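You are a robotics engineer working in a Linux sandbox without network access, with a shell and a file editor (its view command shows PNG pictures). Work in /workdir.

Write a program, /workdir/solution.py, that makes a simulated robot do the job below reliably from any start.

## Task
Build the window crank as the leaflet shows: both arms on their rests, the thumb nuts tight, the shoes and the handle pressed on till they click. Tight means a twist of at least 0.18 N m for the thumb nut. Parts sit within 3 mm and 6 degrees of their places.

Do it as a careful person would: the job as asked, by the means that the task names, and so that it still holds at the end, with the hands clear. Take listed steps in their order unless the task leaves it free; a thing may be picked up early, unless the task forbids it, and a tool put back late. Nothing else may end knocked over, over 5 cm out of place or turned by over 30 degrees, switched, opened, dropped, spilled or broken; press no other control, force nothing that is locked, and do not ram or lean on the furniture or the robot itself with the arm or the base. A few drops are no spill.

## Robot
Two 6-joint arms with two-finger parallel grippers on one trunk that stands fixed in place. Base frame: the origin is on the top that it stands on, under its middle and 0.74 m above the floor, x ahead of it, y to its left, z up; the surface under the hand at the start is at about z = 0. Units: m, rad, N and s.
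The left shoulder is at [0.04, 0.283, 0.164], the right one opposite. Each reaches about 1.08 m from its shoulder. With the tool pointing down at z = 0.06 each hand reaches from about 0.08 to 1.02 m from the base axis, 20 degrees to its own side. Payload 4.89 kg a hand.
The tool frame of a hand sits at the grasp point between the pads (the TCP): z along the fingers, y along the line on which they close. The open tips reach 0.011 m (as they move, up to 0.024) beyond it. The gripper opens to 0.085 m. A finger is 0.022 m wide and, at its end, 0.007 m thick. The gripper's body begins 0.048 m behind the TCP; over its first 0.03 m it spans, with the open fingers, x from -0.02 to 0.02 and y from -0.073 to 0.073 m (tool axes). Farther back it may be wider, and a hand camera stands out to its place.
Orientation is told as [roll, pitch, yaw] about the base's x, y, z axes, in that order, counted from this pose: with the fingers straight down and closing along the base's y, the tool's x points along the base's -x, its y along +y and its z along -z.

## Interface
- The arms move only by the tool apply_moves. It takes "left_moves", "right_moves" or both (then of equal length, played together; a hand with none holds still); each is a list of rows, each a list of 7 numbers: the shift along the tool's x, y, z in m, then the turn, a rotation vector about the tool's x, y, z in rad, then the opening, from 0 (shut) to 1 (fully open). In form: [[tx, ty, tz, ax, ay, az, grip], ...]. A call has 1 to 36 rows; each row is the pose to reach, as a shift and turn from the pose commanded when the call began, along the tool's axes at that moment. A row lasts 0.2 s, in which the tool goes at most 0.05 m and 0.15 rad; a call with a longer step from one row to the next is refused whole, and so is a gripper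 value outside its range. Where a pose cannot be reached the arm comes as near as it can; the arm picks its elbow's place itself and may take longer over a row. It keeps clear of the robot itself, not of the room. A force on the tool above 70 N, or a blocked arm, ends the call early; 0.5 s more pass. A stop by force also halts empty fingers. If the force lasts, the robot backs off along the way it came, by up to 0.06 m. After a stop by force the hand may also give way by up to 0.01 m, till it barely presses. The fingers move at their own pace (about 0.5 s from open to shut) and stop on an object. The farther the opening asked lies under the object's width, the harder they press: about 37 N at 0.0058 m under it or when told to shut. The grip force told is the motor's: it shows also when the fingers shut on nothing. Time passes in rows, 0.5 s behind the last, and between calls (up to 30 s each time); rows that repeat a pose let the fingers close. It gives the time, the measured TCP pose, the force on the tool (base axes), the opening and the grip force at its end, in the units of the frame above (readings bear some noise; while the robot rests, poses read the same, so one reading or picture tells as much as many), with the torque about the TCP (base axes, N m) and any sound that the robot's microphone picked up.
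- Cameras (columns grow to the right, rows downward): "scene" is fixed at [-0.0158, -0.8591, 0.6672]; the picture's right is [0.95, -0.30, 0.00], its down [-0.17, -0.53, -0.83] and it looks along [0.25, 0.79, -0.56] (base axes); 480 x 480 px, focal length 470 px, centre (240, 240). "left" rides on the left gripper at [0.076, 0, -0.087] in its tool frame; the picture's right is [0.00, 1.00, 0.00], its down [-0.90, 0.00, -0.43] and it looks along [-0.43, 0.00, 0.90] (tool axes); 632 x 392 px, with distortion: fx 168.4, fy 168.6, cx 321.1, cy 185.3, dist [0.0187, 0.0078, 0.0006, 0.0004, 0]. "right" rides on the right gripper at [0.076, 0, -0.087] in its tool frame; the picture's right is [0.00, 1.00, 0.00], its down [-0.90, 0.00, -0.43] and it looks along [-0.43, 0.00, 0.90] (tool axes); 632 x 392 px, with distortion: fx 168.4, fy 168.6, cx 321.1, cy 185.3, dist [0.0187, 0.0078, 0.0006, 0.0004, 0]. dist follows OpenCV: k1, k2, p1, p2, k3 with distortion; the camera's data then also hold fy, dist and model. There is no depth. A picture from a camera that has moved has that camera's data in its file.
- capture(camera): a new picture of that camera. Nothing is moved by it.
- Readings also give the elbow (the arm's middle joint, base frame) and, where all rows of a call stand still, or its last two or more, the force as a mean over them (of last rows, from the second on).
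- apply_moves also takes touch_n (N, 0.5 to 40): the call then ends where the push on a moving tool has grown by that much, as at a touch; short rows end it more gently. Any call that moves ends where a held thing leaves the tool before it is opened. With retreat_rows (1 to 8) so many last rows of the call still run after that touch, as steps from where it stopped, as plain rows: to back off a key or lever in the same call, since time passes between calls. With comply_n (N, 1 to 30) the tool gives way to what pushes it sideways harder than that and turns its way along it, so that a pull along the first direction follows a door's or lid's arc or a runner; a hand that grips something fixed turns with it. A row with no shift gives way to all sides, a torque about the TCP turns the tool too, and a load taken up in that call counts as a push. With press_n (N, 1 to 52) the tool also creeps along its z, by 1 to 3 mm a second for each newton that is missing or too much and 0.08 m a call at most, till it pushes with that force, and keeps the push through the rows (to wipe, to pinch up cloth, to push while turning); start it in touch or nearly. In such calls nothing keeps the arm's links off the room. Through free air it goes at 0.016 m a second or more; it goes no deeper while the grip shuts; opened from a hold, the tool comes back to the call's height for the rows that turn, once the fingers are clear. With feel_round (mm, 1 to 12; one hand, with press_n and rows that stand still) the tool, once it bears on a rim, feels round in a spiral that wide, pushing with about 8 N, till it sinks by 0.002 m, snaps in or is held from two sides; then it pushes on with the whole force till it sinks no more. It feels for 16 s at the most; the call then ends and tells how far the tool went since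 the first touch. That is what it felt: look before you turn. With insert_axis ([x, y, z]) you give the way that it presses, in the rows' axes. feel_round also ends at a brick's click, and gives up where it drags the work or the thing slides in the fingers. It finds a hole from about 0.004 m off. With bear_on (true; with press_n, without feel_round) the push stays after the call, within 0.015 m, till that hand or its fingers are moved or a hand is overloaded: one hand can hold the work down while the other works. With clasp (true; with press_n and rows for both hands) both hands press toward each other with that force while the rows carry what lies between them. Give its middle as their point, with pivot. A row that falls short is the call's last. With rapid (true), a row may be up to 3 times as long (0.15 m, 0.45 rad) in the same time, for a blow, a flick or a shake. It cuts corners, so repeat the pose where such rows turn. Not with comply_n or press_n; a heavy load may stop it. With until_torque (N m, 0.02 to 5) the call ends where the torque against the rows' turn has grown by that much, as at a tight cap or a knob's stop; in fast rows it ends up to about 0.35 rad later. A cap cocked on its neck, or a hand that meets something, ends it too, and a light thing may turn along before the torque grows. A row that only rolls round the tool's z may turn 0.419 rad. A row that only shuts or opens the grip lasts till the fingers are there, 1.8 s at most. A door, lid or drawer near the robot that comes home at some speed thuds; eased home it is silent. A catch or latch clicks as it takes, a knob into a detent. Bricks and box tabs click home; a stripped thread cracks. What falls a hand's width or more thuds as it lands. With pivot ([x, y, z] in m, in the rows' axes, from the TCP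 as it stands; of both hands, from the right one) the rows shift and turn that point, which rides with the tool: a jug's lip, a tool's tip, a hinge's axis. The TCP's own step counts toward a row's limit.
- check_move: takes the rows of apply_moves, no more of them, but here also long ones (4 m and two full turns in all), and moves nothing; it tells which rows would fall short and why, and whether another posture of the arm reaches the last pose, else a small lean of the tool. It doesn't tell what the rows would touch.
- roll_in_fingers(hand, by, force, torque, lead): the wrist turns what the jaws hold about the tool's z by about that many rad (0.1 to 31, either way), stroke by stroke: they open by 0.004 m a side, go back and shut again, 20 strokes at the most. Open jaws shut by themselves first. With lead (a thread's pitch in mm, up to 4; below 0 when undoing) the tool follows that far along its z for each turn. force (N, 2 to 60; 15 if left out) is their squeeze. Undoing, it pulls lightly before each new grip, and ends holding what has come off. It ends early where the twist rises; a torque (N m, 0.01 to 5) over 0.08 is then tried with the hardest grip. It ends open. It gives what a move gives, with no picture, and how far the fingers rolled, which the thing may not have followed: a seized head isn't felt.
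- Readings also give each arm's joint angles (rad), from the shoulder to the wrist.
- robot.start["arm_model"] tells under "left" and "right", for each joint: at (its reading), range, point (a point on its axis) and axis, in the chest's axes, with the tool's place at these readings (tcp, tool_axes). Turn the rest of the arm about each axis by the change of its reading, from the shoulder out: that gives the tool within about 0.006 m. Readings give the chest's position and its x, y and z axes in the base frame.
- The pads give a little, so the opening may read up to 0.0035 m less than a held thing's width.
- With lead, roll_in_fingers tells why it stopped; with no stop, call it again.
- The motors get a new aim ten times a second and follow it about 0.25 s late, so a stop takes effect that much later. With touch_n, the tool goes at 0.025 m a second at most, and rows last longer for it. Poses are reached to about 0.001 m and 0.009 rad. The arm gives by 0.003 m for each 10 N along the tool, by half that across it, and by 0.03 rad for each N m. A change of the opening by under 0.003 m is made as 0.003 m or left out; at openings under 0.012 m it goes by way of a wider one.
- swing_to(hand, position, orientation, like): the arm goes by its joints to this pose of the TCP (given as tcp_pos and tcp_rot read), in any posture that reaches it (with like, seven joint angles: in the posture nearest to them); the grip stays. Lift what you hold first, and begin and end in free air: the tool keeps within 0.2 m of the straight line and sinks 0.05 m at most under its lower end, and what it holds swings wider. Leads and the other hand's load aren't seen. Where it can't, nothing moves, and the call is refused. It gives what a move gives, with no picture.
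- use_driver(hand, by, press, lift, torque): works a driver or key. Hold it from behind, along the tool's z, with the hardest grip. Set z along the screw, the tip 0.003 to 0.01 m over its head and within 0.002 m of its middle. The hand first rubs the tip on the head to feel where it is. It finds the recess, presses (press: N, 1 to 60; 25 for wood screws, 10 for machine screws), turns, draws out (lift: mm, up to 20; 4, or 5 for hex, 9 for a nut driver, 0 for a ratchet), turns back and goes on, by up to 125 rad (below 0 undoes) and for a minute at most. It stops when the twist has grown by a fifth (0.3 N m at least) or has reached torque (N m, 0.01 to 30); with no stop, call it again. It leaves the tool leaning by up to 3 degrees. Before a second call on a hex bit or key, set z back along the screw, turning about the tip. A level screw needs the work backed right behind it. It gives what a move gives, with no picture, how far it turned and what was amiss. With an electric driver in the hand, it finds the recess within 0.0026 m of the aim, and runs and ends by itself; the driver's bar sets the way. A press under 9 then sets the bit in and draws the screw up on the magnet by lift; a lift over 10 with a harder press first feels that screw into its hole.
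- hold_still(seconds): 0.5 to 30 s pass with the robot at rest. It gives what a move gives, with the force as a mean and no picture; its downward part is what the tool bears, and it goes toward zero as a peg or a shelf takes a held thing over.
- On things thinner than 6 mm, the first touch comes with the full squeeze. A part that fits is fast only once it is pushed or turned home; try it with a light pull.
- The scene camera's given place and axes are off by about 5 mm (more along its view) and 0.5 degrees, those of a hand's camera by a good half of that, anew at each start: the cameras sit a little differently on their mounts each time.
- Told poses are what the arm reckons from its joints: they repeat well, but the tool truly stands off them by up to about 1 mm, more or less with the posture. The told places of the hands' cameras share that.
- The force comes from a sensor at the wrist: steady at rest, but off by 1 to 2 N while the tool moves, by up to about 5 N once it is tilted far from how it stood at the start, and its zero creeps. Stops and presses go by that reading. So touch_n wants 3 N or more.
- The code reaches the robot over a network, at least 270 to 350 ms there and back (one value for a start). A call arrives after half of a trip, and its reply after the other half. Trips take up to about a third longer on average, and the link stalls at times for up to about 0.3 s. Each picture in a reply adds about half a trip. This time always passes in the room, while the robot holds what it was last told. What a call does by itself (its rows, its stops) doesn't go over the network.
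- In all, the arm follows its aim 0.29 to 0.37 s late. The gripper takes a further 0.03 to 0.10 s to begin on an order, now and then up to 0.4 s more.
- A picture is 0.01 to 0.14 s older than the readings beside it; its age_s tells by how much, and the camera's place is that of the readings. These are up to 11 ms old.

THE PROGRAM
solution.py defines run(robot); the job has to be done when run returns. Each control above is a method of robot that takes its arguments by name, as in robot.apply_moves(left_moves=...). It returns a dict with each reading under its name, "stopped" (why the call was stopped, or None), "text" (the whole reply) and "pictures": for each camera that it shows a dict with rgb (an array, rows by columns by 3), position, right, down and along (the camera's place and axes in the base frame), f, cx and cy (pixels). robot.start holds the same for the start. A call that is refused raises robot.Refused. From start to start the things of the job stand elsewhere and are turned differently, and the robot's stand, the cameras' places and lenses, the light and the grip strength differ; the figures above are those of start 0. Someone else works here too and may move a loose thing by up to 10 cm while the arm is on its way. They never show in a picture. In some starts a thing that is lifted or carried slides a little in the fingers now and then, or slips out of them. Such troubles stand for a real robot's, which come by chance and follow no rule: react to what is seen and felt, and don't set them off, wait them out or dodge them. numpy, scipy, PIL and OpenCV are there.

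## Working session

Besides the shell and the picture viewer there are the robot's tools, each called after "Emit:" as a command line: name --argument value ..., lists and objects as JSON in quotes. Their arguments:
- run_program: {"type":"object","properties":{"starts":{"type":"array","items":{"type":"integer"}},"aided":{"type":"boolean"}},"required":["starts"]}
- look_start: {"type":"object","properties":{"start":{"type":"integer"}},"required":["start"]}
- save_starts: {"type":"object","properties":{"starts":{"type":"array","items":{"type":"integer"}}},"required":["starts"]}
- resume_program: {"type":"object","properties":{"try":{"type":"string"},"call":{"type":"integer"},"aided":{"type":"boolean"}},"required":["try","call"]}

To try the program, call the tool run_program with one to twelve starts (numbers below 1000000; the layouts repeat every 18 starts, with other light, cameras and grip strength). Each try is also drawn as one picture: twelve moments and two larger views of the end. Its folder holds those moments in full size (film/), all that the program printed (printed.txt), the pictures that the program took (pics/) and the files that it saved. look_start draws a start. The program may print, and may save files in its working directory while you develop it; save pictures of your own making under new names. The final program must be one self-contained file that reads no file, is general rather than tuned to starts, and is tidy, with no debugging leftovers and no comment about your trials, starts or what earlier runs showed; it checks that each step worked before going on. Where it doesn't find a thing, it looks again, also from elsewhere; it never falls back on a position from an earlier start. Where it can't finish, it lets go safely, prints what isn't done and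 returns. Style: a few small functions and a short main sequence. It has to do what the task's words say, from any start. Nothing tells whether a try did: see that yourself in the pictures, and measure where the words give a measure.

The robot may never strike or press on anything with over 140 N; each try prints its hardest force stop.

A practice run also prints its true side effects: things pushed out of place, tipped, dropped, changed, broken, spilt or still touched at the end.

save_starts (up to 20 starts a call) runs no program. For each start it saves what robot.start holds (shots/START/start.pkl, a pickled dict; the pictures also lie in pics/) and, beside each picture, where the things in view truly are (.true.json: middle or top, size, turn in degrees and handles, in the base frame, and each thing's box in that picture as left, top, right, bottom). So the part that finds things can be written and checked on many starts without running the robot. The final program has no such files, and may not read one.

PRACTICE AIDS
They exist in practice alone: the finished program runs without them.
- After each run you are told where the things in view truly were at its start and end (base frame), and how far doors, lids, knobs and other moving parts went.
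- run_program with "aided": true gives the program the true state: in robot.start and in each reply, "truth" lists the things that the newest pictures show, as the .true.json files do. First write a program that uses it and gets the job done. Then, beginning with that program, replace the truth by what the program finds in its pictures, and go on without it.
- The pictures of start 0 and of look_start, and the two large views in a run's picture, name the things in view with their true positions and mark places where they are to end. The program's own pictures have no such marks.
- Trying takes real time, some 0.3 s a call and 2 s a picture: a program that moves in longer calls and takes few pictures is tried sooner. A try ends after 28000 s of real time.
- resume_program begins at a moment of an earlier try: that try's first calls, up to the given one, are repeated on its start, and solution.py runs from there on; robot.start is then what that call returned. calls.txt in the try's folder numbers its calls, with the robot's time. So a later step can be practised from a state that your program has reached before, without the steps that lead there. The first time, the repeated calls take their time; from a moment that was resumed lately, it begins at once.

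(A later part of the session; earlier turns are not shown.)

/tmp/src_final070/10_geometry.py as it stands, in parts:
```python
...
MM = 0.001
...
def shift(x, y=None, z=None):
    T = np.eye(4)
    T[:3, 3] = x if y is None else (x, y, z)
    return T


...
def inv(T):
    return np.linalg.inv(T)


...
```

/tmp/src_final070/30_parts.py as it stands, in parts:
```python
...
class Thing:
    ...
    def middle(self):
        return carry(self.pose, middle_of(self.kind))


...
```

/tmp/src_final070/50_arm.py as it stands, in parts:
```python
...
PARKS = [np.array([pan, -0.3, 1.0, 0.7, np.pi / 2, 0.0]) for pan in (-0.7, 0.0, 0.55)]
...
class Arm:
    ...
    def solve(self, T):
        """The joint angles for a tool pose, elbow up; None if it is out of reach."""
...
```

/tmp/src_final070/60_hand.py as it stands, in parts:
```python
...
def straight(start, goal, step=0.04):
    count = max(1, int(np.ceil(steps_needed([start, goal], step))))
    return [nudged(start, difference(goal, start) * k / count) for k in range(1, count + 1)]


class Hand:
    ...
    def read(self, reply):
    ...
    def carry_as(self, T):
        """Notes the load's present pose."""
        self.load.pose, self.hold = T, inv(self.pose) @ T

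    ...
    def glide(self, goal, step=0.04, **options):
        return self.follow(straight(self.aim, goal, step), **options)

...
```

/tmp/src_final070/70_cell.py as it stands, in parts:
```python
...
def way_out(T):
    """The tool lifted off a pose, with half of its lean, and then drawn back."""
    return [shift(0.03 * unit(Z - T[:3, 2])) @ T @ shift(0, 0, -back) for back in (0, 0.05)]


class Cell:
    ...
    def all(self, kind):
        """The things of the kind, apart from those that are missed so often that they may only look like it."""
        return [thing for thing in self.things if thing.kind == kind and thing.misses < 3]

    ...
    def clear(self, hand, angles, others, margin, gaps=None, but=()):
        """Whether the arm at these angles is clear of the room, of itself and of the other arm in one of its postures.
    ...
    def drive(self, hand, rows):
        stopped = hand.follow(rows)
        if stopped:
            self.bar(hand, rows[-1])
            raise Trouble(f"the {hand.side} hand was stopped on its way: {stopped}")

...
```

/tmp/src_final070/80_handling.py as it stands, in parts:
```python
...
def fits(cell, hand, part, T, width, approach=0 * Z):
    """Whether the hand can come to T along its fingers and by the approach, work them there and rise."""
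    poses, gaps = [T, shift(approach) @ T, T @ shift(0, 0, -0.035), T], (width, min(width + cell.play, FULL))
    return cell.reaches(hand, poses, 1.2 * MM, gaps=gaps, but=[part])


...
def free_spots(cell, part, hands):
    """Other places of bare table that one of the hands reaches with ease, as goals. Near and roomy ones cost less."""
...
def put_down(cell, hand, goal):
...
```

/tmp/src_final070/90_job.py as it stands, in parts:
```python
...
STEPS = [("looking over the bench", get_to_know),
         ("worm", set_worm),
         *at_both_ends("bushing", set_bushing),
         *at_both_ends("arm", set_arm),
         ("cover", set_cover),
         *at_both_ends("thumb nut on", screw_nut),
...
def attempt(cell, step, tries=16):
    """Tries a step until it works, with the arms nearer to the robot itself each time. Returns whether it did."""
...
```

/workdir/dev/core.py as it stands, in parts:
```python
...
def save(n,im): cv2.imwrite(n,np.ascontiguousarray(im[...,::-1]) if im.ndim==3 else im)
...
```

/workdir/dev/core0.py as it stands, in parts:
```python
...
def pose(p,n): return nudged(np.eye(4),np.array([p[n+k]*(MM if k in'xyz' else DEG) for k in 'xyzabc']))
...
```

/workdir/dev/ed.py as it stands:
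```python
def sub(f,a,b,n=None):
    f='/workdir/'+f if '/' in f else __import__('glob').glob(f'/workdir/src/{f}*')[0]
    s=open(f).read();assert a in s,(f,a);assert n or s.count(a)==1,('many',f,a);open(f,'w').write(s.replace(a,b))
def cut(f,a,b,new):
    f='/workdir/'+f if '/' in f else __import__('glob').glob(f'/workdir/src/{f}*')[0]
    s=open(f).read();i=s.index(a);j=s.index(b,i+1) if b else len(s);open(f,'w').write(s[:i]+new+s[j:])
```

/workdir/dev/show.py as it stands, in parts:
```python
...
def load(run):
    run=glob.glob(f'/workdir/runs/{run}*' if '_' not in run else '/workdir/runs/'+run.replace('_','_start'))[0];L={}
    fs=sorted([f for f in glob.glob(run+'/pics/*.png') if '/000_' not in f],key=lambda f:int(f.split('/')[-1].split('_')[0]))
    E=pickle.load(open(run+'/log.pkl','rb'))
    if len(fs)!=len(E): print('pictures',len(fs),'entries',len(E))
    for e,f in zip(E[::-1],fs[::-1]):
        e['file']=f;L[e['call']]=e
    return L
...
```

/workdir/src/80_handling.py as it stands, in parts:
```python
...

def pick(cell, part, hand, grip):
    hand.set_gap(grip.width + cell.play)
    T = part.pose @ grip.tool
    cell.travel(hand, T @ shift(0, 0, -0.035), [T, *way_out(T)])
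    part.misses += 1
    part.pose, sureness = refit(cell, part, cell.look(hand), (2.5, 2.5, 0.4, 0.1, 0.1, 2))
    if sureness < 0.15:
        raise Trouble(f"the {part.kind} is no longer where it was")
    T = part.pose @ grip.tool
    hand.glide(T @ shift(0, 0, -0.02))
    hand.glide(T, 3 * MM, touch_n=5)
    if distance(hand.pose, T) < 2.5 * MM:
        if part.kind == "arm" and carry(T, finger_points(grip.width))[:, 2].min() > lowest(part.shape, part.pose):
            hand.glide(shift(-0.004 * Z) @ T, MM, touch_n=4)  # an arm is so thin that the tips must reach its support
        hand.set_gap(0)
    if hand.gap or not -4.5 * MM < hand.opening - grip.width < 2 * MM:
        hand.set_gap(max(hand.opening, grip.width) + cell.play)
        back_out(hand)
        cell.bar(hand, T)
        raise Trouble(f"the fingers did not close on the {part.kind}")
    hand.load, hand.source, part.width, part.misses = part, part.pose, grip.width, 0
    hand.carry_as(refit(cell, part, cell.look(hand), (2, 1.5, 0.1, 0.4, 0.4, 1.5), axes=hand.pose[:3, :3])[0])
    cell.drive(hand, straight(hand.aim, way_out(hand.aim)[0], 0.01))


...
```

```bash
cd /workdir; python3 - <<'E'
exec(open('dev/ed.py').read())
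sub('80','''def pick(cell, part, hand, grip):
''','''def lift_off(cell, hand):
    """Lifts the load. Where the arm would meet the robot's body that way, it first draws the load forward."""
    for last in (False, False, True):
        try:
            return cell.drive(hand, straight(hand.aim, way_out(hand.aim)[0], 0.01))
        except Trouble:
            ahead = shift(0.03, 0, 0.003) @ hand.aim
            hemmed_in = hand.load and "robot's body" in hand.reply["text"]
            if last or not hemmed_in or not cell.clear(hand, hand.arm.solve(ahead), PARKS, MM):
                raise
        hand.glide(ahead, 5 * MM, touch_n=5)


def pick(cell, part, hand, grip):
''')
sub('80','''axes=hand.pose[:3, :3])[0])
    cell.drive(hand, straight(hand.aim, way_out(hand.aim)[0], 0.01))
''','''axes=hand.pose[:3, :3])[0])
    lift_off(cell, hand)
''')
E
diff -r src /tmp/src_final070; cat dev/trace.py | tail -45; grep -n "^STEPS" -A12 src/90_job.py; for d in runs/070_start2*; do echo $d $(stat -c %y $d/pics/000_left.png | cut -c12-19) $(stat -c %y $d/printed.txt | cut -c12-19); done
```

```text
diff -r src/80_handling.py /tmp/src_final070/80_handling.py
139,151d138
< def lift_off(cell, hand):
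<     """Lifts the load. Where the arm would meet the robot's body that way, it first draws the load forward."""
<     for last in (False, False, True):
<         try:
<             return cell.drive(hand, straight(hand.aim, way_out(hand.aim)[0], 0.01))
<         except Trouble:
<             ahead = shift(0.03, 0, 0.003) @ hand.aim
<             hemmed_in = hand.load and "robot's body" in hand.reply["text"]
<             if last or not hemmed_in or not cell.clear(hand, hand.arm.solve(ahead), PARKS, MM):
<                 raise
<         hand.glide(ahead, 5 * MM, touch_n=5)
< 
< 
174c161
<     lift_off(cell, hand)
---
>     cell.drive(hand, straight(hand.aim, way_out(hand.aim)[0], 0.01))
    if 'arm_model' not in robot.start:
        s=pickle.load(open('/workdir/shots/0/start.pkl','rb'));robot.start=dict(robot.start,arm_model=s['arm_model'])
    cell=Cell(robot);cell.things=[]
    for kind,sh,pose,seat in c['things']:
        t=Thing(kind,pose);t.shape=SHAPES[sh];t.seat=seat;cell.things.append(t)
    cell.base=cell.all('base')[0];cell.wall=cell.all('leaflet')[0].pose[0,3]+.16;cell.clutter_top,cell.clutter_gaps=.145,c['gaps'].astype(float)
    for h,d in zip(cell.hands,c['hands']): vars(h.arm).update(d.pop('arm'));vars(h).update(d)
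    for h in cell.hands:
        if distance(h.aim,h.pose)>.004: h.aim,h.gap=h.pose,h.opening
    return cell,c['k']
def judge(cell):
    tr=[]
    withdraw(cell)
    for f in (-Z+.6*cell.base.pose[:3,1],):
        cell.look_at(cell.base.middle+.04*Z,.24,facing=f);t=TRUTH[0]
        while isinstance(t,dict): t=t.get('things') or list(t.values())[0]
        tr+=t or []
    b=[t for t in tr if 'base' in t['name']]
    if not b: return
    B=shift(*b[0]['centre'][:2],0)@turn(b[0]['yaw']*DEG*Z);want=dict(worm=(0,-15,80),arm=(88.5,0,85),cover=(0,0,92),nut=(31.5,0,109),shoe=(156.7,0,89),handle=(0,-75,53));out=[]
    for t in tr:
        for k,w in want.items():
            if k in t['name'] and 'board' not in t['name']:
                p=carry(inv(B),t['centre'])*1e3;p[0]=abs(p[0]);e=np.linalg.norm(p-w);out.append(f"{k[:3]}{e:.0f}"+(f"/t{t['tilt']}" if k not in('worm','handle') and t['tilt']>2 else ''))
    _print('judge',*out)
def run(robot):
    robot=Rec(robot)
    try:
        if RESUME: cell,k0=restore(robot,RESUME)
        else: cell=Cell(robot);k0=0
        CELL[0]=cell
        for k,(name,step) in enumerate(STEPS):
            STEP[0]=k
            if k>=k0 and k<STOP:
                if k: checkpoint(cell,k)
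                print(name)
                if not attempt(cell,step): raise Trouble('gave up')
        checkpoint(cell,min(STOP,len(STEPS)))
        if 'experiment' in globals(): experiment(cell)
        elif TRUTH[0]: judge(cell)
    except Exception as e: print(traceback.format_exc()[-1500:]);_print('FAILED',STEP[0],repr(e),traceback.format_exc()[-500:]*(not isinstance(e,Trouble)))
    finally:
        for e in LOG: e['hue']=[h.table_hue for h in cell.hands if h.side==e['side']][0]
        pickle.dump(LOG,open('log.pkl','wb'));print('cpu',round(time.process_time()),'calls',CALLS[0]);OUT.close()
wrap('clears_up',lambda r,t,cell,part:print(f"  #{CALLS[0]} CLEARS_UP {r} at {part.middle*1e3}"))
315:STEPS = [("looking over the bench", get_to_know),
316-         ("worm", set_worm),
317-         *at_both_ends("bushing", set_bushing),
318-         *at_both_ends("arm", set_arm),
319-         ("cover", set_cover),
320-         *at_both_ends("thumb nut on", screw_nut),
321-         *at_both_ends("thumb nut tight", tighten),
322-         *at_both_ends("shoe", fit_shoe),
323-         ("handle", fit_handle),
324-         ("last check of the arms", check_arms)]
325-
326-
327-def free_hands(cell):
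runs/070_start208 00:00:00 09:45:42
runs/070_start209 00:00:00 10:00:13
runs/070_start210 00:00:00 10:02:10
runs/070_start211 00:00:00 09:45:19
runs/070_start212 00:00:00 09:45:17
runs/070_start213 00:00:00 09:45:39
runs/070_start214 00:00:00 10:47:12
runs/070_start215 00:00:00 09:54:39
runs/070_start216 00:00:00 09:53:19
runs/070_start217 00:00:00 09:45:03
runs/070_start218 00:00:00 09:57:57
runs/070_start219 00:00:00 09:58:43
```

```bash
cd /workdir; ./mk "" 4
```

```text
RESUME=None
STOP=4
```

Emit:
run_program --starts '[214]'

```text
start 214: the program ran to its end; ended at 422 s after 190 calls; force stops 0; side effects: none; picture: runs/072_start214/film.png
truly, at the start (base frame, m): crank operator base middle [0.364, -0.02, 0.056], turned -93.0 degrees; bushing middle [0.204, 0.164, 0.006], turned -114.0 degrees; gear arm middle [0.373, 0.32, 0.028], turned 180.0 degrees; bushing middle [0.178, 0.361, 0.011], turned 88.0 degrees; gear arm middle [0.373, 0.23, 0.028], turned 180.0 degrees; worm shaft middle [0.386, -0.274, 0.025], turned -87.0 degrees; gear cover middle [0.199, -0.438, 0.013], turned 8.0 degrees; slide shoe middle [0.223, 0.218, 0.016], turned -150.0 degrees; thumb nut middle [0.41, -0.308, 0.018], turned -79.0 degrees; slide shoe middle [0.176, 0.236, 0.007], turned 146.0 degrees; thumb nut middle [0.276, -0.293, 0.018], turned -122.0 degrees; gear parts board middle [0.33, 0.275, 0.011], turned -90.0 degrees; leaflet middle [0.594, -0.015, 0.133], turned -90.0 degrees; worm parts board middle [0.314, -0.329, 0.013], turned -87.0 degrees; faucet body middle [0.4, 0.64, 0.071], turned -90.0 degrees
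truly, at the end (base frame, m): crank operator base middle [0.364, -0.02, 0.056], turned -93.0 degrees; bushing middle [0.365, 0.012, 0.072], turned -93.0 degrees; gear arm middle [0.373, 0.32, 0.028], turned 180.0 degrees; bushing middle [0.363, -0.051, 0.072], turned -84.0 degrees; gear arm middle [0.373, 0.23, 0.028], turned 180.0 degrees; worm shaft middle [0.35, -0.019, 0.08], turned -92.0 degrees; gear cover middle [0.199, -0.438, 0.013], turned 8.0 degrees; slide shoe middle [0.223, 0.218, 0.016], turned -150.0 degrees; thumb nut middle [0.41, -0.308, 0.018], turned -79.0 degrees; slide shoe middle [0.176, 0.236, 0.007], turned 146.0 degrees; thumb nut middle [0.276, -0.293, 0.018], turned -123.0 degrees; crank handle middle [0.203, -0.336, 0.019], turned -19.0 degrees; leaflet middle [0.594, -0.015, 0.133], turned -90.0 degrees; worm parts board middle [0.314, -0.329, 0.013], turned -87.0 degrees; gear parts board middle [0.33, 0.275, 0.011], turned -90.0 degrees
cpu 79 calls 190
```

```bash
cd /workdir; ls runs/072_start214 | head -20; f=$(ls runs/072_start214/*.txt | grep -v -e calls -e printed | head -1); tail -32 $f | cut -c1-210
```

```text
calls.txt
ck1.pkl
ck2.pkl
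ck3.pkl
ck4.pkl
film
film.png
log.pkl
pics
printed.txt
solution.py
trace.txt
   sits worm True
== step 2 at call 103
first bushing
 #110 inspect bushing True [204.3 163.1   6. ] tilt180 2s
  plan bushing 0s left cost0.6 lean0/0 goal[365.6  10.9  89.1] tilt0
  #114 refit bushing d[-0.6  0.6 -0.1] r[-0. -0.  0.] s0.73
  #118 refit bushing held d[-0.4 -0.4  0. ] r[-0.  -0.2  0. ] s0.44
  #119 picked o21.7
  #122 refit base d[-0.3  0.5 -0.1] r[-0.  0. -0.] s0.56
  #122 HOLD bushing x-0 d[-0.1 -0.4  0.3] r[-0.1 -0.  -0. ] ev15>16 0s
   entered 40.1
  #132 refit base d[-0.  -0.2 -0.1] r[-0.  0.  0.] s0.56
   sits bushing True
== step 3 at call 132
second bushing
 #144 inspect bushing True [177.7 361.3  12. ] tilt143 6s
  plan bushing 1s right cost2.3 lean16/15 goal[370.  429.7  10.9] tilt30
  #148 refit bushing d[ 0.7 -0.3  0. ] r[0.  0.  4.8] s0.68
  #152 refit bushing held d[-0.9 -0.1  0. ] r[ 0.1 -0.2 -0.8] s0.41
  #153 picked o22.0
 #165 inspect bushing True [368.5 426.8   6. ] tilt180 2s
  plan bushing 0s left cost0.6 lean0/0 goal[361.8 -51.8  89.1] tilt0
  #172 refit bushing d[-0.1 -1.3 -0.2] r[ 0. -0. -0.] s0.67
  #176 refit bushing held d[ 0.  -0.7  0. ] r[ 0.1 -0.4 -0. ] s0.38
  #177 picked o22.0
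  #180 refit base d[ 0.8  0.3 -0.1] r[-0.  0. -0.] s0.55
  #180 HOLD bushing x-0 d[-1.  -0.4 -0.4] r[ 0.1  2.5 -0. ] ev-24>15 0s
   entered 39.7
  #190 refit base d[-0.3 -0.2 -0. ] r[ 0. -0. -0.] s0.55
   sits bushing True
== step 4 at call 190
cpu 79 calls 190
```

```bash
cd /workdir; cat > /tmp/exp.py <<'E'
def experiment(cell):
    hand = cell.hands[1]; hand.gap = 0.0
    part = [t for t in cell.all("bushing") if t.seat is None][0]
    part.pose = shift(0.160, 0.428, 0.006)
    hand.load, hand.source, part.width = part, part.pose, 0.0215
    hand.carry_as(part.pose)
    lift_off(cell, hand)
    _print("lifted", hand.pose[:3, 3].round(3), hand.opening)
    spots = [s.pose @ shift(0, 0, 0.008) for s in free_spots(cell, part, [hand])]
    goal = next(g for g in spots if fits(cell, hand, part, g @ inv(hand.hold), part.width))
    put_down(cell, hand, goal)
    _print("put down", part.middle.round(3), attempt(cell, STEPS[3][1], 3))
E
./mk /workdir/runs/072_start214/ck3.pkl 3 /tmp/exp.py
```

```text
    put_down(cell, hand, goal)
    _print("put down", part.middle.round(3), attempt(cell, STEPS[3][1], 3))
```

Emit:
resume_program --try "070_start214" --call 175

```text
start 214: the program ran to its end; ended at 482 s after 38 calls; force stops 0; side effects: none; picture: runs/073_start214/film.png
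truly, at the start (base frame, m): crank operator base middle [0.364, -0.02, 0.056], turned -93.0 degrees; bushing middle [0.204, 0.164, 0.006], turned -114.0 degrees; gear arm middle [0.373, 0.32, 0.028], turned 180.0 degrees; bushing middle [0.178, 0.361, 0.011], turned 88.0 degrees; gear arm middle [0.373, 0.23, 0.028], turned 180.0 degrees; worm shaft middle [0.386, -0.274, 0.025], turned -87.0 degrees; gear cover middle [0.199, -0.438, 0.013], turned 8.0 degrees; slide shoe middle [0.223, 0.218, 0.016], turned -150.0 degrees; thumb nut middle [0.41, -0.308, 0.018], turned -79.0 degrees; slide shoe middle [0.176, 0.236, 0.007], turned 146.0 degrees; thumb nut middle [0.276, -0.293, 0.018], turned -122.0 degrees; gear parts board middle [0.33, 0.275, 0.011], turned -90.0 degrees; leaflet middle [0.594, -0.015, 0.133], turned -90.0 degrees; worm parts board middle [0.314, -0.329, 0.013], turned -87.0 degrees; faucet body middle [0.4, 0.64, 0.071], turned -90.0 degrees
truly, at the end (base frame, m): crank operator base middle [0.364, -0.02, 0.056], turned -93.0 degrees; bushing middle [0.365, 0.012, 0.072], turned -173.0 degrees; gear arm middle [0.373, 0.32, 0.028], turned 180.0 degrees; bushing middle [0.362, -0.051, 0.072], turned -165.0 degrees; gear arm middle [0.373, 0.23, 0.028], turned 180.0 degrees; worm shaft middle [0.35, -0.019, 0.08], turned -93.0 degrees; gear cover middle [0.199, -0.438, 0.013], turned 8.0 degrees; slide shoe middle [0.223, 0.218, 0.016], turned -150.0 degrees; thumb nut middle [0.41, -0.309, 0.018], turned -79.0 degrees; slide shoe middle [0.176, 0.236, 0.007], turned 146.0 degrees; leaflet middle [0.594, -0.015, 0.133], turned -90.0 degrees; worm parts board middle [0.314, -0.329, 0.013], turned -87.0 degrees; gear parts board middle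 [0.33, 0.275, 0.011], turned -90.0 degrees
lifted [0.2 0.4 0.1] 0.022
put down [0.2 0.1 0. ] True
cpu 5 calls 170
```

```bash
cd /workdir; cat src/*.py > solution.py; python3 -m py_compile solution.py && wc -l solution.py; awk 'length>120' solution.py | wc -l; grep -n -i -E "pickle|open\(|debug|truth|RESUME|experiment|TODO|print\(" solution.py; diff /tmp/solution_070.py solution.py | wc -l; cp solution.py /tmp/solution_074.py
```

```text
2203 solution.py
0
2183:            print(f"Trouble: {trouble}")
2201:            print("Not done:", ", ".join(name for name, _ in STEPS[done:]))
18
```

Emit:
run_program --starts '[220,221,222,223,224,225,226,227,228,229,230,231]'

```text
start 220: the program ran to its end; ended at 1766 s after 658 calls; force stops 0; side effects: none; picture: runs/074_start220/film.png
truly, at the start (base frame, m): crank operator base middle [0.316, 0.018, 0.056], turned -107.0 degrees; bushing middle [0.407, 0.43, 0.006], turned 13.0 degrees; gear arm middle [0.373, 0.37, 0.028], turned 180.0 degrees; bushing middle [0.489, 0.353, 0.006], turned 92.0 degrees; gear arm middle [0.373, 0.28, 0.028], turned 180.0 degrees; worm shaft middle [0.405, -0.235, 0.025], turned -90.0 degrees; gear cover middle [0.305, -0.285, 0.018], turned -90.0 degrees; slide shoe middle [0.492, 0.293, 0.007], turned -118.0 degrees; thumb nut middle [0.398, -0.274, 0.018], turned 146.0 degrees; thumb nut middle [0.263, -0.385, 0.01], turned -47.0 degrees; crank handle middle [0.219, -0.286, 0.019], turned -20.0 degrees; leaflet middle [0.594, 0.012, 0.133], turned -91.0 degrees; faucet body middle [0.4, 0.69, 0.071], turned -90.0 degrees; gear parts board middle [0.33, 0.325, 0.011], turned -90.0 degrees; worm parts board middle [0.33, -0.285, 0.013], turned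 -90.0 degrees
truly, at the end (base frame, m): crank operator base middle [0.315, 0.02, 0.056], turned -108.0 degrees; gear arm middle [0.289, -0.065, 0.085], turned -107.0 degrees; gear arm middle [0.342, 0.103, 0.085], turned 73.0 degrees; worm shaft middle [0.301, 0.024, 0.08], turned -96.0 degrees; gear cover middle [0.315, 0.02, 0.092], turned -108.0 degrees; thumb nut middle [0.324, 0.05, 0.109], turned 151.0 degrees; slide shoe middle [0.268, -0.13, 0.089], turned 15.0 degrees; thumb nut middle [0.305, -0.01, 0.109], turned -19.0 degrees; crank handle middle [0.244, 0.043, 0.053], turned -108.0 degrees
Trouble: the nut slipped out of the fingers
Trouble: there is no clear way for the left hand

start 221: the program ran to its end; ended at 1397 s after 559 calls; force stops 0; side effects: none; picture: runs/074_start221/film.png
truly, at the start (base frame, m): crank operator base middle [0.331, 0.011, 0.056], turned 77.0 degrees; bushing middle [0.365, 0.228, 0.011], turned 123.0 degrees; gear arm middle [0.373, 0.37, 0.028], turned -180.0 degrees; gear arm middle [0.373, 0.28, 0.028], turned -180.0 degrees; worm shaft middle [0.405, -0.235, 0.025], turned -90.0 degrees; gear cover middle [0.325, -0.342, 0.018], turned -110.0 degrees; thumb nut middle [0.484, -0.365, 0.012], turned -178.0 degrees; thumb nut middle [0.409, -0.281, 0.018], turned -147.0 degrees; crank handle middle [0.219, -0.286, 0.019], turned -21.0 degrees; leaflet middle [0.59, 0.02, 0.133], turned -90.0 degrees; faucet body middle [0.4, 0.69, 0.071], turned -90.0 degrees; gear parts board middle [0.33, 0.325, 0.011], turned -90.0 degrees
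truly, at the end (base frame, m): crank operator base middle [0.328, 0.011, 0.056], turned 77.0 degrees; gear arm middle [0.349, 0.096, 0.085], turned 77.0 degrees; gear arm middle [0.308, -0.074, 0.085], turned -104.0 degrees; worm shaft middle [0.342, 0.008, 0.08], turned 80.0 degrees; gear cover middle [0.329, 0.011, 0.092], turned -103.0 degrees; slide shoe middle [0.292, -0.14, 0.089], turned -99.0 degrees; thumb nut middle [0.335, 0.042, 0.109], turned 161.0 degrees; slide shoe middle [0.364, 0.163, 0.089], turned -96.0 degrees; thumb nut middle [0.321, -0.019, 0.109], turned -108.0 degrees; crank handle middle [0.4, -0.007, 0.053], turned 77.0 degrees

start 222: the program ran to its end; ended at 1615 s after 633 calls; force stops 0; side effects: none; picture: runs/074_start222/film.png
truly, at the start (base frame, m): crank operator base middle [0.347, 0.022, 0.056], turned -91.0 degrees; bushing middle [0.308, 0.43, 0.006], turned -48.0 degrees; gear arm middle [0.373, 0.37, 0.028], turned 180.0 degrees; gear arm middle [0.373, 0.28, 0.028], turned 180.0 degrees; worm shaft middle [0.405, -0.235, 0.025], turned -90.0 degrees; gear cover middle [0.298, -0.229, 0.018], turned 89.0 degrees; slide shoe middle [0.368, 0.222, 0.009], turned 175.0 degrees; thumb nut middle [0.425, -0.295, 0.018], turned -119.0 degrees; slide shoe middle [0.197, 0.414, 0.016], turned -118.0 degrees; thumb nut middle [0.29, -0.384, 0.01], turned -176.0 degrees; crank handle middle [0.219, -0.286, 0.019], turned -19.0 degrees; leaflet middle [0.595, 0.038, 0.133], turned -90.0 degrees; faucet body middle [0.4, 0.69, 0.071], turned -90.0 degrees; gear parts board middle [0.33, 0.325, 0.011], turned -90.0 degrees
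truly, at the end (base frame, m): crank operator base middle [0.345, 0.021, 0.056], turned -91.0 degrees; gear arm middle [0.345, -0.067, 0.085], turned -90.0 degrees; gear arm middle [0.347, 0.109, 0.085], turned 89.0 degrees; worm shaft middle [0.331, 0.021, 0.08], turned -88.0 degrees; gear cover middle [0.346, 0.022, 0.092], turned 89.0 degrees; slide shoe middle [0.347, 0.177, 0.089], turned -30.0 degrees; thumb nut middle [0.346, 0.053, 0.109], turned -129.0 degrees; slide shoe middle [0.345, -0.135, 0.089], turned -164.0 degrees; thumb nut middle [0.345, -0.01, 0.109], turned -66.0 degrees; crank handle middle [0.271, 0.024, 0.053], turned -91.0 degrees

start 223: the program ran to its end; ended at 2110 s after 799 calls; force stops 0; side effects: none; picture: runs/074_start223/film.png
truly, at the start (base frame, m): crank operator base middle [0.351, -0.076, 0.056], turned -85.0 degrees; bushing middle [0.267, 0.157, 0.015], turned -8.0 degrees; gear arm middle [0.373, 0.27, 0.028], turned 180.0 degrees; bushing middle [0.182, 0.329, 0.006], turned -93.0 degrees; gear arm middle [0.373, 0.18, 0.028], turned 180.0 degrees; worm shaft middle [0.405, -0.335, 0.025], turned -90.0 degrees; gear cover middle [0.305, -0.385, 0.018], turned -90.0 degrees; slide shoe middle [0.222, 0.23, 0.016], turned 46.0 degrees; thumb nut middle [0.491, -0.347, 0.009], turned -131.0 degrees; slide shoe middle [0.16, 0.195, 0.007], turned 146.0 degrees; thumb nut middle [0.206, -0.274, 0.013], turned 9.0 degrees; crank handle middle [0.219, -0.386, 0.019], turned -20.0 degrees; leaflet middle [0.588, -0.062, 0.133], turned -90.0 degrees; gear parts board middle [0.33, 0.225, 0.011], turned -90.0 degrees; faucet body middle [0.4, 0.59, 0.071], turned -90.0 degrees
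truly, at the end (base frame, m): crank operator base middle [0.351, -0.077, 0.056], turned -85.0 degrees; gear arm middle [0.358, -0.164, 0.085], turned -85.0 degrees; gear arm middle [0.344, 0.011, 0.085], turned 95.0 degrees; worm shaft middle [0.336, -0.077, 0.08], turned -85.0 degrees; gear cover middle [0.351, -0.078, 0.092], turned -86.0 degrees; slide shoe middle [0.338, 0.079, 0.089], turned 4.0 degrees; thumb nut middle [0.353, -0.108, 0.109], turned 78.0 degrees; slide shoe middle [0.364, -0.232, 0.089], turned -138.0 degrees; thumb nut middle [0.348, -0.046, 0.109], turned -106.0 degrees; crank handle middle [0.277, -0.085, 0.053], turned -85.0 degrees
Trouble: the arm does not lie straight on its rest
Trouble: the shoe does not go on
Trouble: the arm does not show on its rest

start 224: the program ran to its end; ended at 1473 s after 573 calls; force stops 0; side effects: none; picture: runs/074_start224/film.png
truly, at the start (base frame, m): crank operator base middle [0.329, 0.023, 0.056], turned -90.0 degrees; bushing middle [0.169, 0.406, 0.011], turned -86.0 degrees; gear arm middle [0.373, 0.37, 0.028], turned 180.0 degrees; bushing middle [0.187, 0.327, 0.015], turned 133.0 degrees; gear arm middle [0.373, 0.28, 0.028], turned 180.0 degrees; worm shaft middle [0.403, -0.267, 0.025], turned -97.0 degrees; gear cover middle [0.322, -0.384, 0.018], turned -1.0 degrees; slide shoe middle [0.274, 0.425, 0.007], turned 43.0 degrees; thumb nut middle [0.409, -0.32, 0.018], turned -20.0 degrees; slide shoe middle [0.164, 0.272, 0.009], turned 76.0 degrees; thumb nut middle [0.397, -0.188, 0.009], turned -173.0 degrees; crank handle middle [0.212, -0.293, 0.019], turned -28.0 degrees; leaflet middle [0.59, 0.02, 0.133], turned -90.0 degrees; faucet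 body middle [0.4, 0.69, 0.071], turned -90.0 degrees; worm parts board middle [0.323, -0.307, 0.013], turned -97.0 degrees; gear parts board middle [0.33, 0.325, 0.011], turned -90.0 degrees
truly, at the end (base frame, m): crank operator base middle [0.329, 0.022, 0.056], turned -90.0 degrees; gear arm middle [0.329, -0.067, 0.085], turned -90.0 degrees; gear arm middle [0.33, 0.11, 0.085], turned 89.0 degrees; worm shaft middle [0.315, 0.022, 0.08], turned 18.0 degrees; gear cover middle [0.33, 0.023, 0.092], turned 90.0 degrees; slide shoe middle [0.329, -0.135, 0.089], turned -47.0 degrees; thumb nut middle [0.329, -0.01, 0.109], turned -28.0 degrees; thumb nut middle [0.329, 0.053, 0.109], turned -151.0 degrees; crank handle middle [0.255, 0.022, 0.053], turned -90.0 degrees

start 225: the program ran to its end; ended at 3473 s after 1369 calls; force stops 0; side effects: none; picture: runs/074_start225/film.png
truly, at the start (base frame, m): crank operator base middle [0.259, 0.044, 0.056], turned 137.0 degrees; bushing middle [0.18, 0.411, 0.015], turned 149.0 degrees; gear arm middle [0.315, 0.419, 0.028], turned -173.0 degrees; bushing middle [0.202, 0.349, 0.015], turned 96.0 degrees; gear arm middle [0.326, 0.33, 0.028], turned -173.0 degrees; worm shaft middle [0.355, -0.235, 0.025], turned -90.0 degrees; gear cover middle [0.255, -0.285, 0.018], turned -90.0 degrees; slide shoe middle [0.203, 0.277, 0.016], turned 157.0 degrees; thumb nut middle [0.191, -0.351, 0.018], turned 71.0 degrees; slide shoe middle [0.155, 0.311, 0.016], turned 132.0 degrees; thumb nut middle [0.217, -0.186, 0.012], turned -11.0 degrees; crank handle middle [0.169, -0.286, 0.019], turned -20.0 degrees; leaflet middle [0.542, 0.028, 0.133], turned -89.0 degrees; gear parts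 board middle [0.277, 0.369, 0.011], turned -83.0 degrees
truly, at the end (base frame, m): crank operator base middle [0.258, 0.044, 0.056], turned 137.0 degrees; gear arm middle [0.184, 0.092, 0.083], turned 153.0 degrees; gear arm middle [0.323, -0.016, 0.085], turned -44.0 degrees; gear cover middle [0.259, 0.044, 0.092], turned -43.0 degrees; slide shoe middle [0.372, -0.064, 0.089], turned 113.0 degrees; slide shoe middle [0.13, 0.136, 0.08], turned 127.0 degrees; thumb nut middle [0.281, 0.023, 0.109], turned 3.0 degrees; crank handle middle [0.169, -0.286, 0.019], turned -21.0 degrees
Trouble: the shoe is not on its seat
Trouble: the arm does not show on its rest
Trouble: the shoe does not go on
Trouble: the shoe is not on its seat
Trouble: there is no clear way for the right hand
Trouble: the arm does not show on its rest
Trouble: no hand can reach [0.145 0.15  0.089]
Trouble: no hand can reach [0.145 0.151 0.089]
Trouble: the shoe is not on its seat
Trouble: the shoe lies where no hand can take it
Trouble: the shoe lies where no hand can take it
Trouble: the shoe lies where no hand can take it
Trouble: the shoe lies where no hand can take it
Trouble: the shoe lies where no hand can take it
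Trouble: no hand can reach [0.145 0.151 0.09 ]
Trouble: the shoe lies where no hand can take it
Not done: second shoe, handle, last check of the arms

start 226: the program ran to its end; ended at 1527 s after 604 calls; force stops 0; side effects: none; picture: runs/074_start226/film.png
truly, at the start (base frame, m): crank operator base middle [0.371, -0.082, 0.056], turned -91.0 degrees; bushing middle [0.19, 0.123, 0.011], turned -180.0 degrees; gear arm middle [0.371, 0.266, 0.028], turned -180.0 degrees; bushing middle [0.167, 0.312, 0.011], turned -112.0 degrees; gear arm middle [0.371, 0.176, 0.028], turned -180.0 degrees; worm shaft middle [0.405, -0.335, 0.025], turned -90.0 degrees; gear cover middle [0.305, -0.385, 0.018], turned -90.0 degrees; slide shoe middle [0.271, 0.329, 0.007], turned 134.0 degrees; thumb nut middle [0.237, -0.491, 0.009], turned 44.0 degrees; slide shoe middle [0.259, 0.229, 0.016], turned -151.0 degrees; thumb nut middle [0.376, -0.491, 0.009], turned -116.0 degrees; crank handle middle [0.219, -0.386, 0.019], turned -20.0 degrees; leaflet middle [0.594, -0.088, 0.133], turned -91.0 degrees; gear parts board middle [0.328, 0.22, 0.011], turned -90.0 degrees; worm parts board middle [0.33, -0.385, 0.013], turned -90.0 degrees
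truly, at the end (base frame, m): crank operator base middle [0.371, -0.083, 0.056], turned -91.0 degrees; gear arm middle [0.37, -0.171, 0.085], turned -91.0 degrees; gear arm middle [0.372, 0.006, 0.085], turned 89.0 degrees; worm shaft middle [0.356, -0.082, 0.08], turned -91.0 degrees; gear cover middle [0.371, -0.083, 0.092], turned -91.0 degrees; slide shoe middle [0.369, -0.239, 0.089], turned 73.0 degrees; thumb nut middle [0.37, -0.114, 0.109], turned -116.0 degrees; slide shoe middle [0.373, 0.075, 0.089], turned -151.0 degrees; thumb nut middle [0.371, -0.051, 0.109], turned -22.0 degrees; crank handle middle [0.296, -0.082, 0.053], turned -91.0 degrees

start 227: the program ran to its end; ended at 1984 s after 794 calls; force stops 0; side effects: none; picture: runs/074_start227/film.png
truly, at the start (base frame, m): crank operator base middle [0.386, -0.065, 0.056], turned -87.0 degrees; bushing middle [0.247, 0.181, 0.015], turned 57.0 degrees; gear arm middle [0.373, 0.27, 0.028], turned 180.0 degrees; bushing middle [0.263, 0.333, 0.006], turned -40.0 degrees; gear arm middle [0.373, 0.18, 0.028], turned 180.0 degrees; worm shaft middle [0.402, -0.346, 0.025], turned -91.0 degrees; gear cover middle [0.324, -0.441, 0.018], turned -118.0 degrees; slide shoe middle [0.188, 0.174, 0.016], turned 110.0 degrees; slide shoe middle [0.171, 0.272, 0.007], turned 140.0 degrees; thumb nut middle [0.33, -0.295, 0.012], turned -36.0 degrees; crank handle middle [0.215, -0.392, 0.019], turned -21.0 degrees; leaflet middle [0.59, -0.08, 0.133], turned -90.0 degrees; gear parts board middle [0.33, 0.225, 0.011], turned -90.0 degrees; worm parts board middle [0.326, -0.394, 0.013], turned -91.0 degrees
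truly, at the end (base frame, m): crank operator base middle [0.386, -0.064, 0.056], turned -87.0 degrees; gear arm middle [0.391, -0.152, 0.085], turned -87.0 degrees; gear arm middle [0.382, 0.023, 0.085], turned 93.0 degrees; worm shaft middle [0.372, -0.065, 0.08], turned -87.0 degrees; gear cover middle [0.387, -0.064, 0.092], turned 93.0 degrees; slide shoe middle [0.379, 0.091, 0.089], turned 40.0 degrees; thumb nut middle [0.388, -0.096, 0.109], turned -98.0 degrees; slide shoe middle [0.394, -0.22, 0.089], turned -22.0 degrees; thumb nut middle [0.385, -0.033, 0.109], turned 108.0 degrees; crank handle middle [0.312, -0.071, 0.054], turned -87.0 degrees
Trouble: the cover slipped out of the fingers
Trouble: the cover slipped out of the fingers
Trouble: the shoe slipped out of the fingers

start 228: the program ran to its end; ended at 2411 s after 1033 calls; force stops 0; side effects: none; picture: runs/074_start228/film.png
truly, at the start (base frame, m): crank operator base middle [0.417, 0.03, 0.056], turned -89.0 degrees; bushing middle [0.291, 0.39, 0.015], turned -110.0 degrees; gear arm middle [0.423, 0.421, 0.028], turned -170.0 degrees; bushing middle [0.17, 0.3, 0.006], turned 70.0 degrees; gear arm middle [0.439, 0.332, 0.028], turned -170.0 degrees; worm shaft middle [0.405, -0.235, 0.025], turned -90.0 degrees; gear cover middle [0.312, -0.321, 0.018], turned 93.0 degrees; slide shoe middle [0.304, 0.222, 0.007], turned 30.0 degrees; thumb nut middle [0.441, -0.175, 0.013], turned 90.0 degrees; slide shoe middle [0.263, 0.342, 0.016], turned -65.0 degrees; thumb nut middle [0.486, -0.392, 0.009], turned -152.0 degrees; crank handle middle [0.219, -0.286, 0.019], turned -20.0 degrees; leaflet middle [0.593, 0.019, 0.133], turned -89.0 degrees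; gear parts board middle [0.388, 0.369, 0.011], turned -80.0 degrees; faucet body middle [0.4, 0.69, 0.071], turned -90.0 degrees
truly, at the end (base frame, m): crank operator base middle [0.417, 0.03, 0.056], turned -89.0 degrees; bushing middle [0.291, 0.39, 0.015], turned -110.0 degrees; gear arm middle [0.423, 0.421, 0.028], turned -170.0 degrees; bushing middle [0.17, 0.3, 0.006], turned 70.0 degrees; gear arm middle [0.439, 0.332, 0.028], turned -170.0 degrees; worm shaft middle [0.458, -0.182, 0.008], turned -112.0 degrees; gear cover middle [0.311, -0.322, 0.018], turned 92.0 degrees; thumb nut middle [0.466, -0.162, 0.009], turned 164.0 degrees; slide shoe middle [0.263, 0.342, 0.016], turned -65.0 degrees; thumb nut middle [0.486, -0.392, 0.009], turned -152.0 degrees; crank handle middle [0.218, -0.286, 0.019], turned -22.0 degrees
Trouble: the worm slipped out of the fingers
Trouble: the fingers did not close on the worm
Trouble: the fingers did not close on the worm
Trouble: the fingers did not close on the worm
Trouble: no loose worm was found
Trouble: the fingers did not close on the worm
Trouble: no loose worm was found
Trouble: the worm is no longer where it was
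Trouble: the worm is no longer where it was
Trouble: the worm is no longer where it was
Trouble: no loose worm was found
Trouble: the worm is no longer where it was
Trouble: the fingers did not close on the worm
Trouble: the fingers did not close on the worm
Trouble: no loose worm was found
Trouble: the worm is no longer where it was
Not done: worm, first bushing, second bushing, first arm, second arm, cover, first thumb nut on, second thumb nut on, first thumb nut tight, second thumb nut tight, first shoe, second shoe, handle, last check of the arms

start 229: the program ran to its end; ended at 1569 s after 606 calls; force stops 0; side effects: none; picture: runs/074_start229/film.png
truly, at the start (base frame, m): crank operator base middle [0.297, -0.338, 0.056], turned -93.0 degrees; bushing middle [0.442, -0.062, 0.006], turned 48.0 degrees; gear arm middle [0.323, 0.02, 0.028], turned -180.0 degrees; bushing middle [0.383, -0.128, 0.006], turned -69.0 degrees; gear arm middle [0.323, -0.07, 0.028], turned -180.0 degrees; worm shaft middle [0.343, -0.597, 0.025], turned -94.0 degrees; gear cover middle [0.126, -0.737, 0.009], turned -15.0 degrees; slide shoe middle [0.121, -0.107, 0.007], turned -20.0 degrees; thumb nut middle [0.371, -0.739, 0.018], turned 6.0 degrees; slide shoe middle [0.134, 0.078, 0.009], turned 15.0 degrees; thumb nut middle [0.395, -0.641, 0.018], turned -144.0 degrees; crank handle middle [0.154, -0.636, 0.019], turned -25.0 degrees; worm parts board middle [0.265, -0.642, 0.013], turned -94.0 degrees; gear parts board middle [0.28, -0.025, 0.011], turned -90.0 degrees; pepperoni pizza slice middle [0.115, -1.1, 0.021], turned -87.0 degrees; olive pizza slice middle [0.2, -1.1, 0.021], turned -90.0 degrees
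truly, at the end (base frame, m): crank operator base middle [0.296, -0.338, 0.056], turned -93.0 degrees; gear arm middle [0.292, -0.426, 0.085], turned -93.0 degrees; gear arm middle [0.301, -0.25, 0.085], turned 87.0 degrees; worm shaft middle [0.282, -0.337, 0.08], turned 69.0 degrees; gear cover middle [0.296, -0.338, 0.092], turned 87.0 degrees; slide shoe middle [0.305, -0.182, 0.089], turned 109.0 degrees; thumb nut middle [0.294, -0.37, 0.109], turned -9.0 degrees; slide shoe middle [0.288, -0.494, 0.089], turned -158.0 degrees; thumb nut middle [0.298, -0.307, 0.109], turned -156.0 degrees; crank handle middle [0.222, -0.334, 0.053], turned -93.0 degrees

start 230: the program ran to its end; ended at 1930 s after 803 calls; force stops 0; side effects: none; picture: runs/074_start230/film.png
truly, at the start (base frame, m): crank operator base middle [0.396, 0.03, 0.056], turned -81.0 degrees; bushing middle [0.337, 0.432, 0.006], turned 129.0 degrees; gear arm middle [0.373, 0.37, 0.028], turned 180.0 degrees; bushing middle [0.176, 0.389, 0.011], turned 0.0 degrees; gear arm middle [0.373, 0.28, 0.028], turned 180.0 degrees; worm shaft middle [0.405, -0.235, 0.025], turned -90.0 degrees; gear cover middle [0.419, -0.381, 0.015], turned 86.0 degrees; slide shoe middle [0.27, 0.424, 0.007], turned 157.0 degrees; thumb nut middle [0.328, -0.371, 0.018], turned 114.0 degrees; slide shoe middle [0.218, 0.217, 0.009], turned -163.0 degrees; thumb nut middle [0.266, -0.384, 0.011], turned 0.0 degrees; crank handle middle [0.219, -0.286, 0.019], turned -21.0 degrees; leaflet middle [0.59, 0.017, 0.133], turned -89.0 degrees; gear parts board middle [0.33, 0.325, 0.011], turned -90.0 degrees; worm parts board middle [0.33, -0.285, 0.013], turned -90.0 degrees
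truly, at the end (base frame, m): crank operator base middle [0.396, 0.03, 0.056], turned -81.0 degrees; gear arm middle [0.41, -0.058, 0.085], turned -81.0 degrees; gear arm middle [0.382, 0.116, 0.085], turned 99.0 degrees; worm shaft middle [0.381, 0.027, 0.08], turned 88.0 degrees; gear cover middle [0.396, 0.03, 0.092], turned 100.0 degrees; slide shoe middle [0.422, -0.126, 0.089], turned 128.0 degrees; thumb nut middle [0.391, 0.061, 0.109], turned 84.0 degrees; slide shoe middle [0.371, 0.183, 0.089], turned 6.0 degrees; thumb nut middle [0.401, -0.002, 0.109], turned 133.0 degrees; crank handle middle [0.322, 0.017, 0.053], turned -81.0 degrees
Trouble: the cover slipped out of the fingers
Trouble: the arm does not show on its rest

start 231: the program ran to its end; ended at 1790 s after 631 calls; force stops 0; side effects: none; picture: runs/074_start231/film.png
truly, at the start (base frame, m): crank operator base middle [0.322, -0.071, 0.056], turned -75.0 degrees; bushing middle [0.216, 0.332, 0.006], turned 49.0 degrees; gear arm middle [0.323, 0.27, 0.028], turned -180.0 degrees; bushing middle [0.121, 0.247, 0.006], turned -44.0 degrees; gear arm middle [0.323, 0.18, 0.028], turned -180.0 degrees; worm shaft middle [0.355, -0.335, 0.025], turned -90.0 degrees; gear cover middle [0.257, -0.331, 0.018], turned -96.0 degrees; slide shoe middle [0.219, 0.18, 0.016], turned 32.0 degrees; thumb nut middle [0.44, -0.365, 0.009], turned 37.0 degrees; slide shoe middle [0.125, 0.174, 0.011], turned 79.0 degrees; thumb nut middle [0.257, -0.417, 0.018], turned -180.0 degrees; leaflet middle [0.54, -0.08, 0.133], turned -90.0 degrees; worm parts board middle [0.28, -0.385, 0.013], turned -90.0 degrees; gear parts board middle [0.28, 0.225, 0.011], turned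 -90.0 degrees
truly, at the end (base frame, m): crank operator base middle [0.321, -0.07, 0.056], turned -75.0 degrees; gear arm middle [0.344, -0.155, 0.085], turned -75.0 degrees; gear arm middle [0.299, 0.015, 0.085], turned 104.0 degrees; worm shaft middle [0.307, -0.074, 0.08], turned -72.0 degrees; gear cover middle [0.321, -0.071, 0.092], turned -75.0 degrees; slide shoe middle [0.282, 0.081, 0.089], turned 30.0 degrees; thumb nut middle [0.313, -0.04, 0.109], turned 60.0 degrees; slide shoe middle [0.361, -0.221, 0.089], turned -88.0 degrees; thumb nut middle [0.329, -0.101, 0.109], turned 175.0 degrees; crank handle middle [0.249, -0.088, 0.053], turned -75.0 degrees
```

```bash
cd /workdir; cmp solution.py /tmp/solution_074.py && echo unchanged; python3 - <<'E'
import glob,os
from PIL import Image, ImageDraw
def pics(run): return sorted(glob.glob(f'runs/{run}/pics/*.png'), key=lambda f:int(os.path.basename(f).split('_')[0]))
def mont(files,out,c):
    W,H=632,392
    m=Image.new('RGB',(W*c,H*((len(files)+c-1)//c)))
    for i,f in enumerate(files):
        im=Image.open(f).convert('RGB'); ImageDraw.Draw(im).text((4,4),f.split('/')[1]+' '+os.path.basename(f),fill=(255,255,0)); m.paste(im,(W*(i%c),H*(i//c)))
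    m.save(out)
mont(pics('074_start220')[-2:]+pics('074_start224')[-2:],'/tmp/b.png',2)
a,b=pics('074_start225'),pics('074_start228')
mont(a[-30::6][:3]+a[-3:]+b[26:62:12]+b[-30::10],'/tmp/c.png',3)
E
```

```text
unchanged
```

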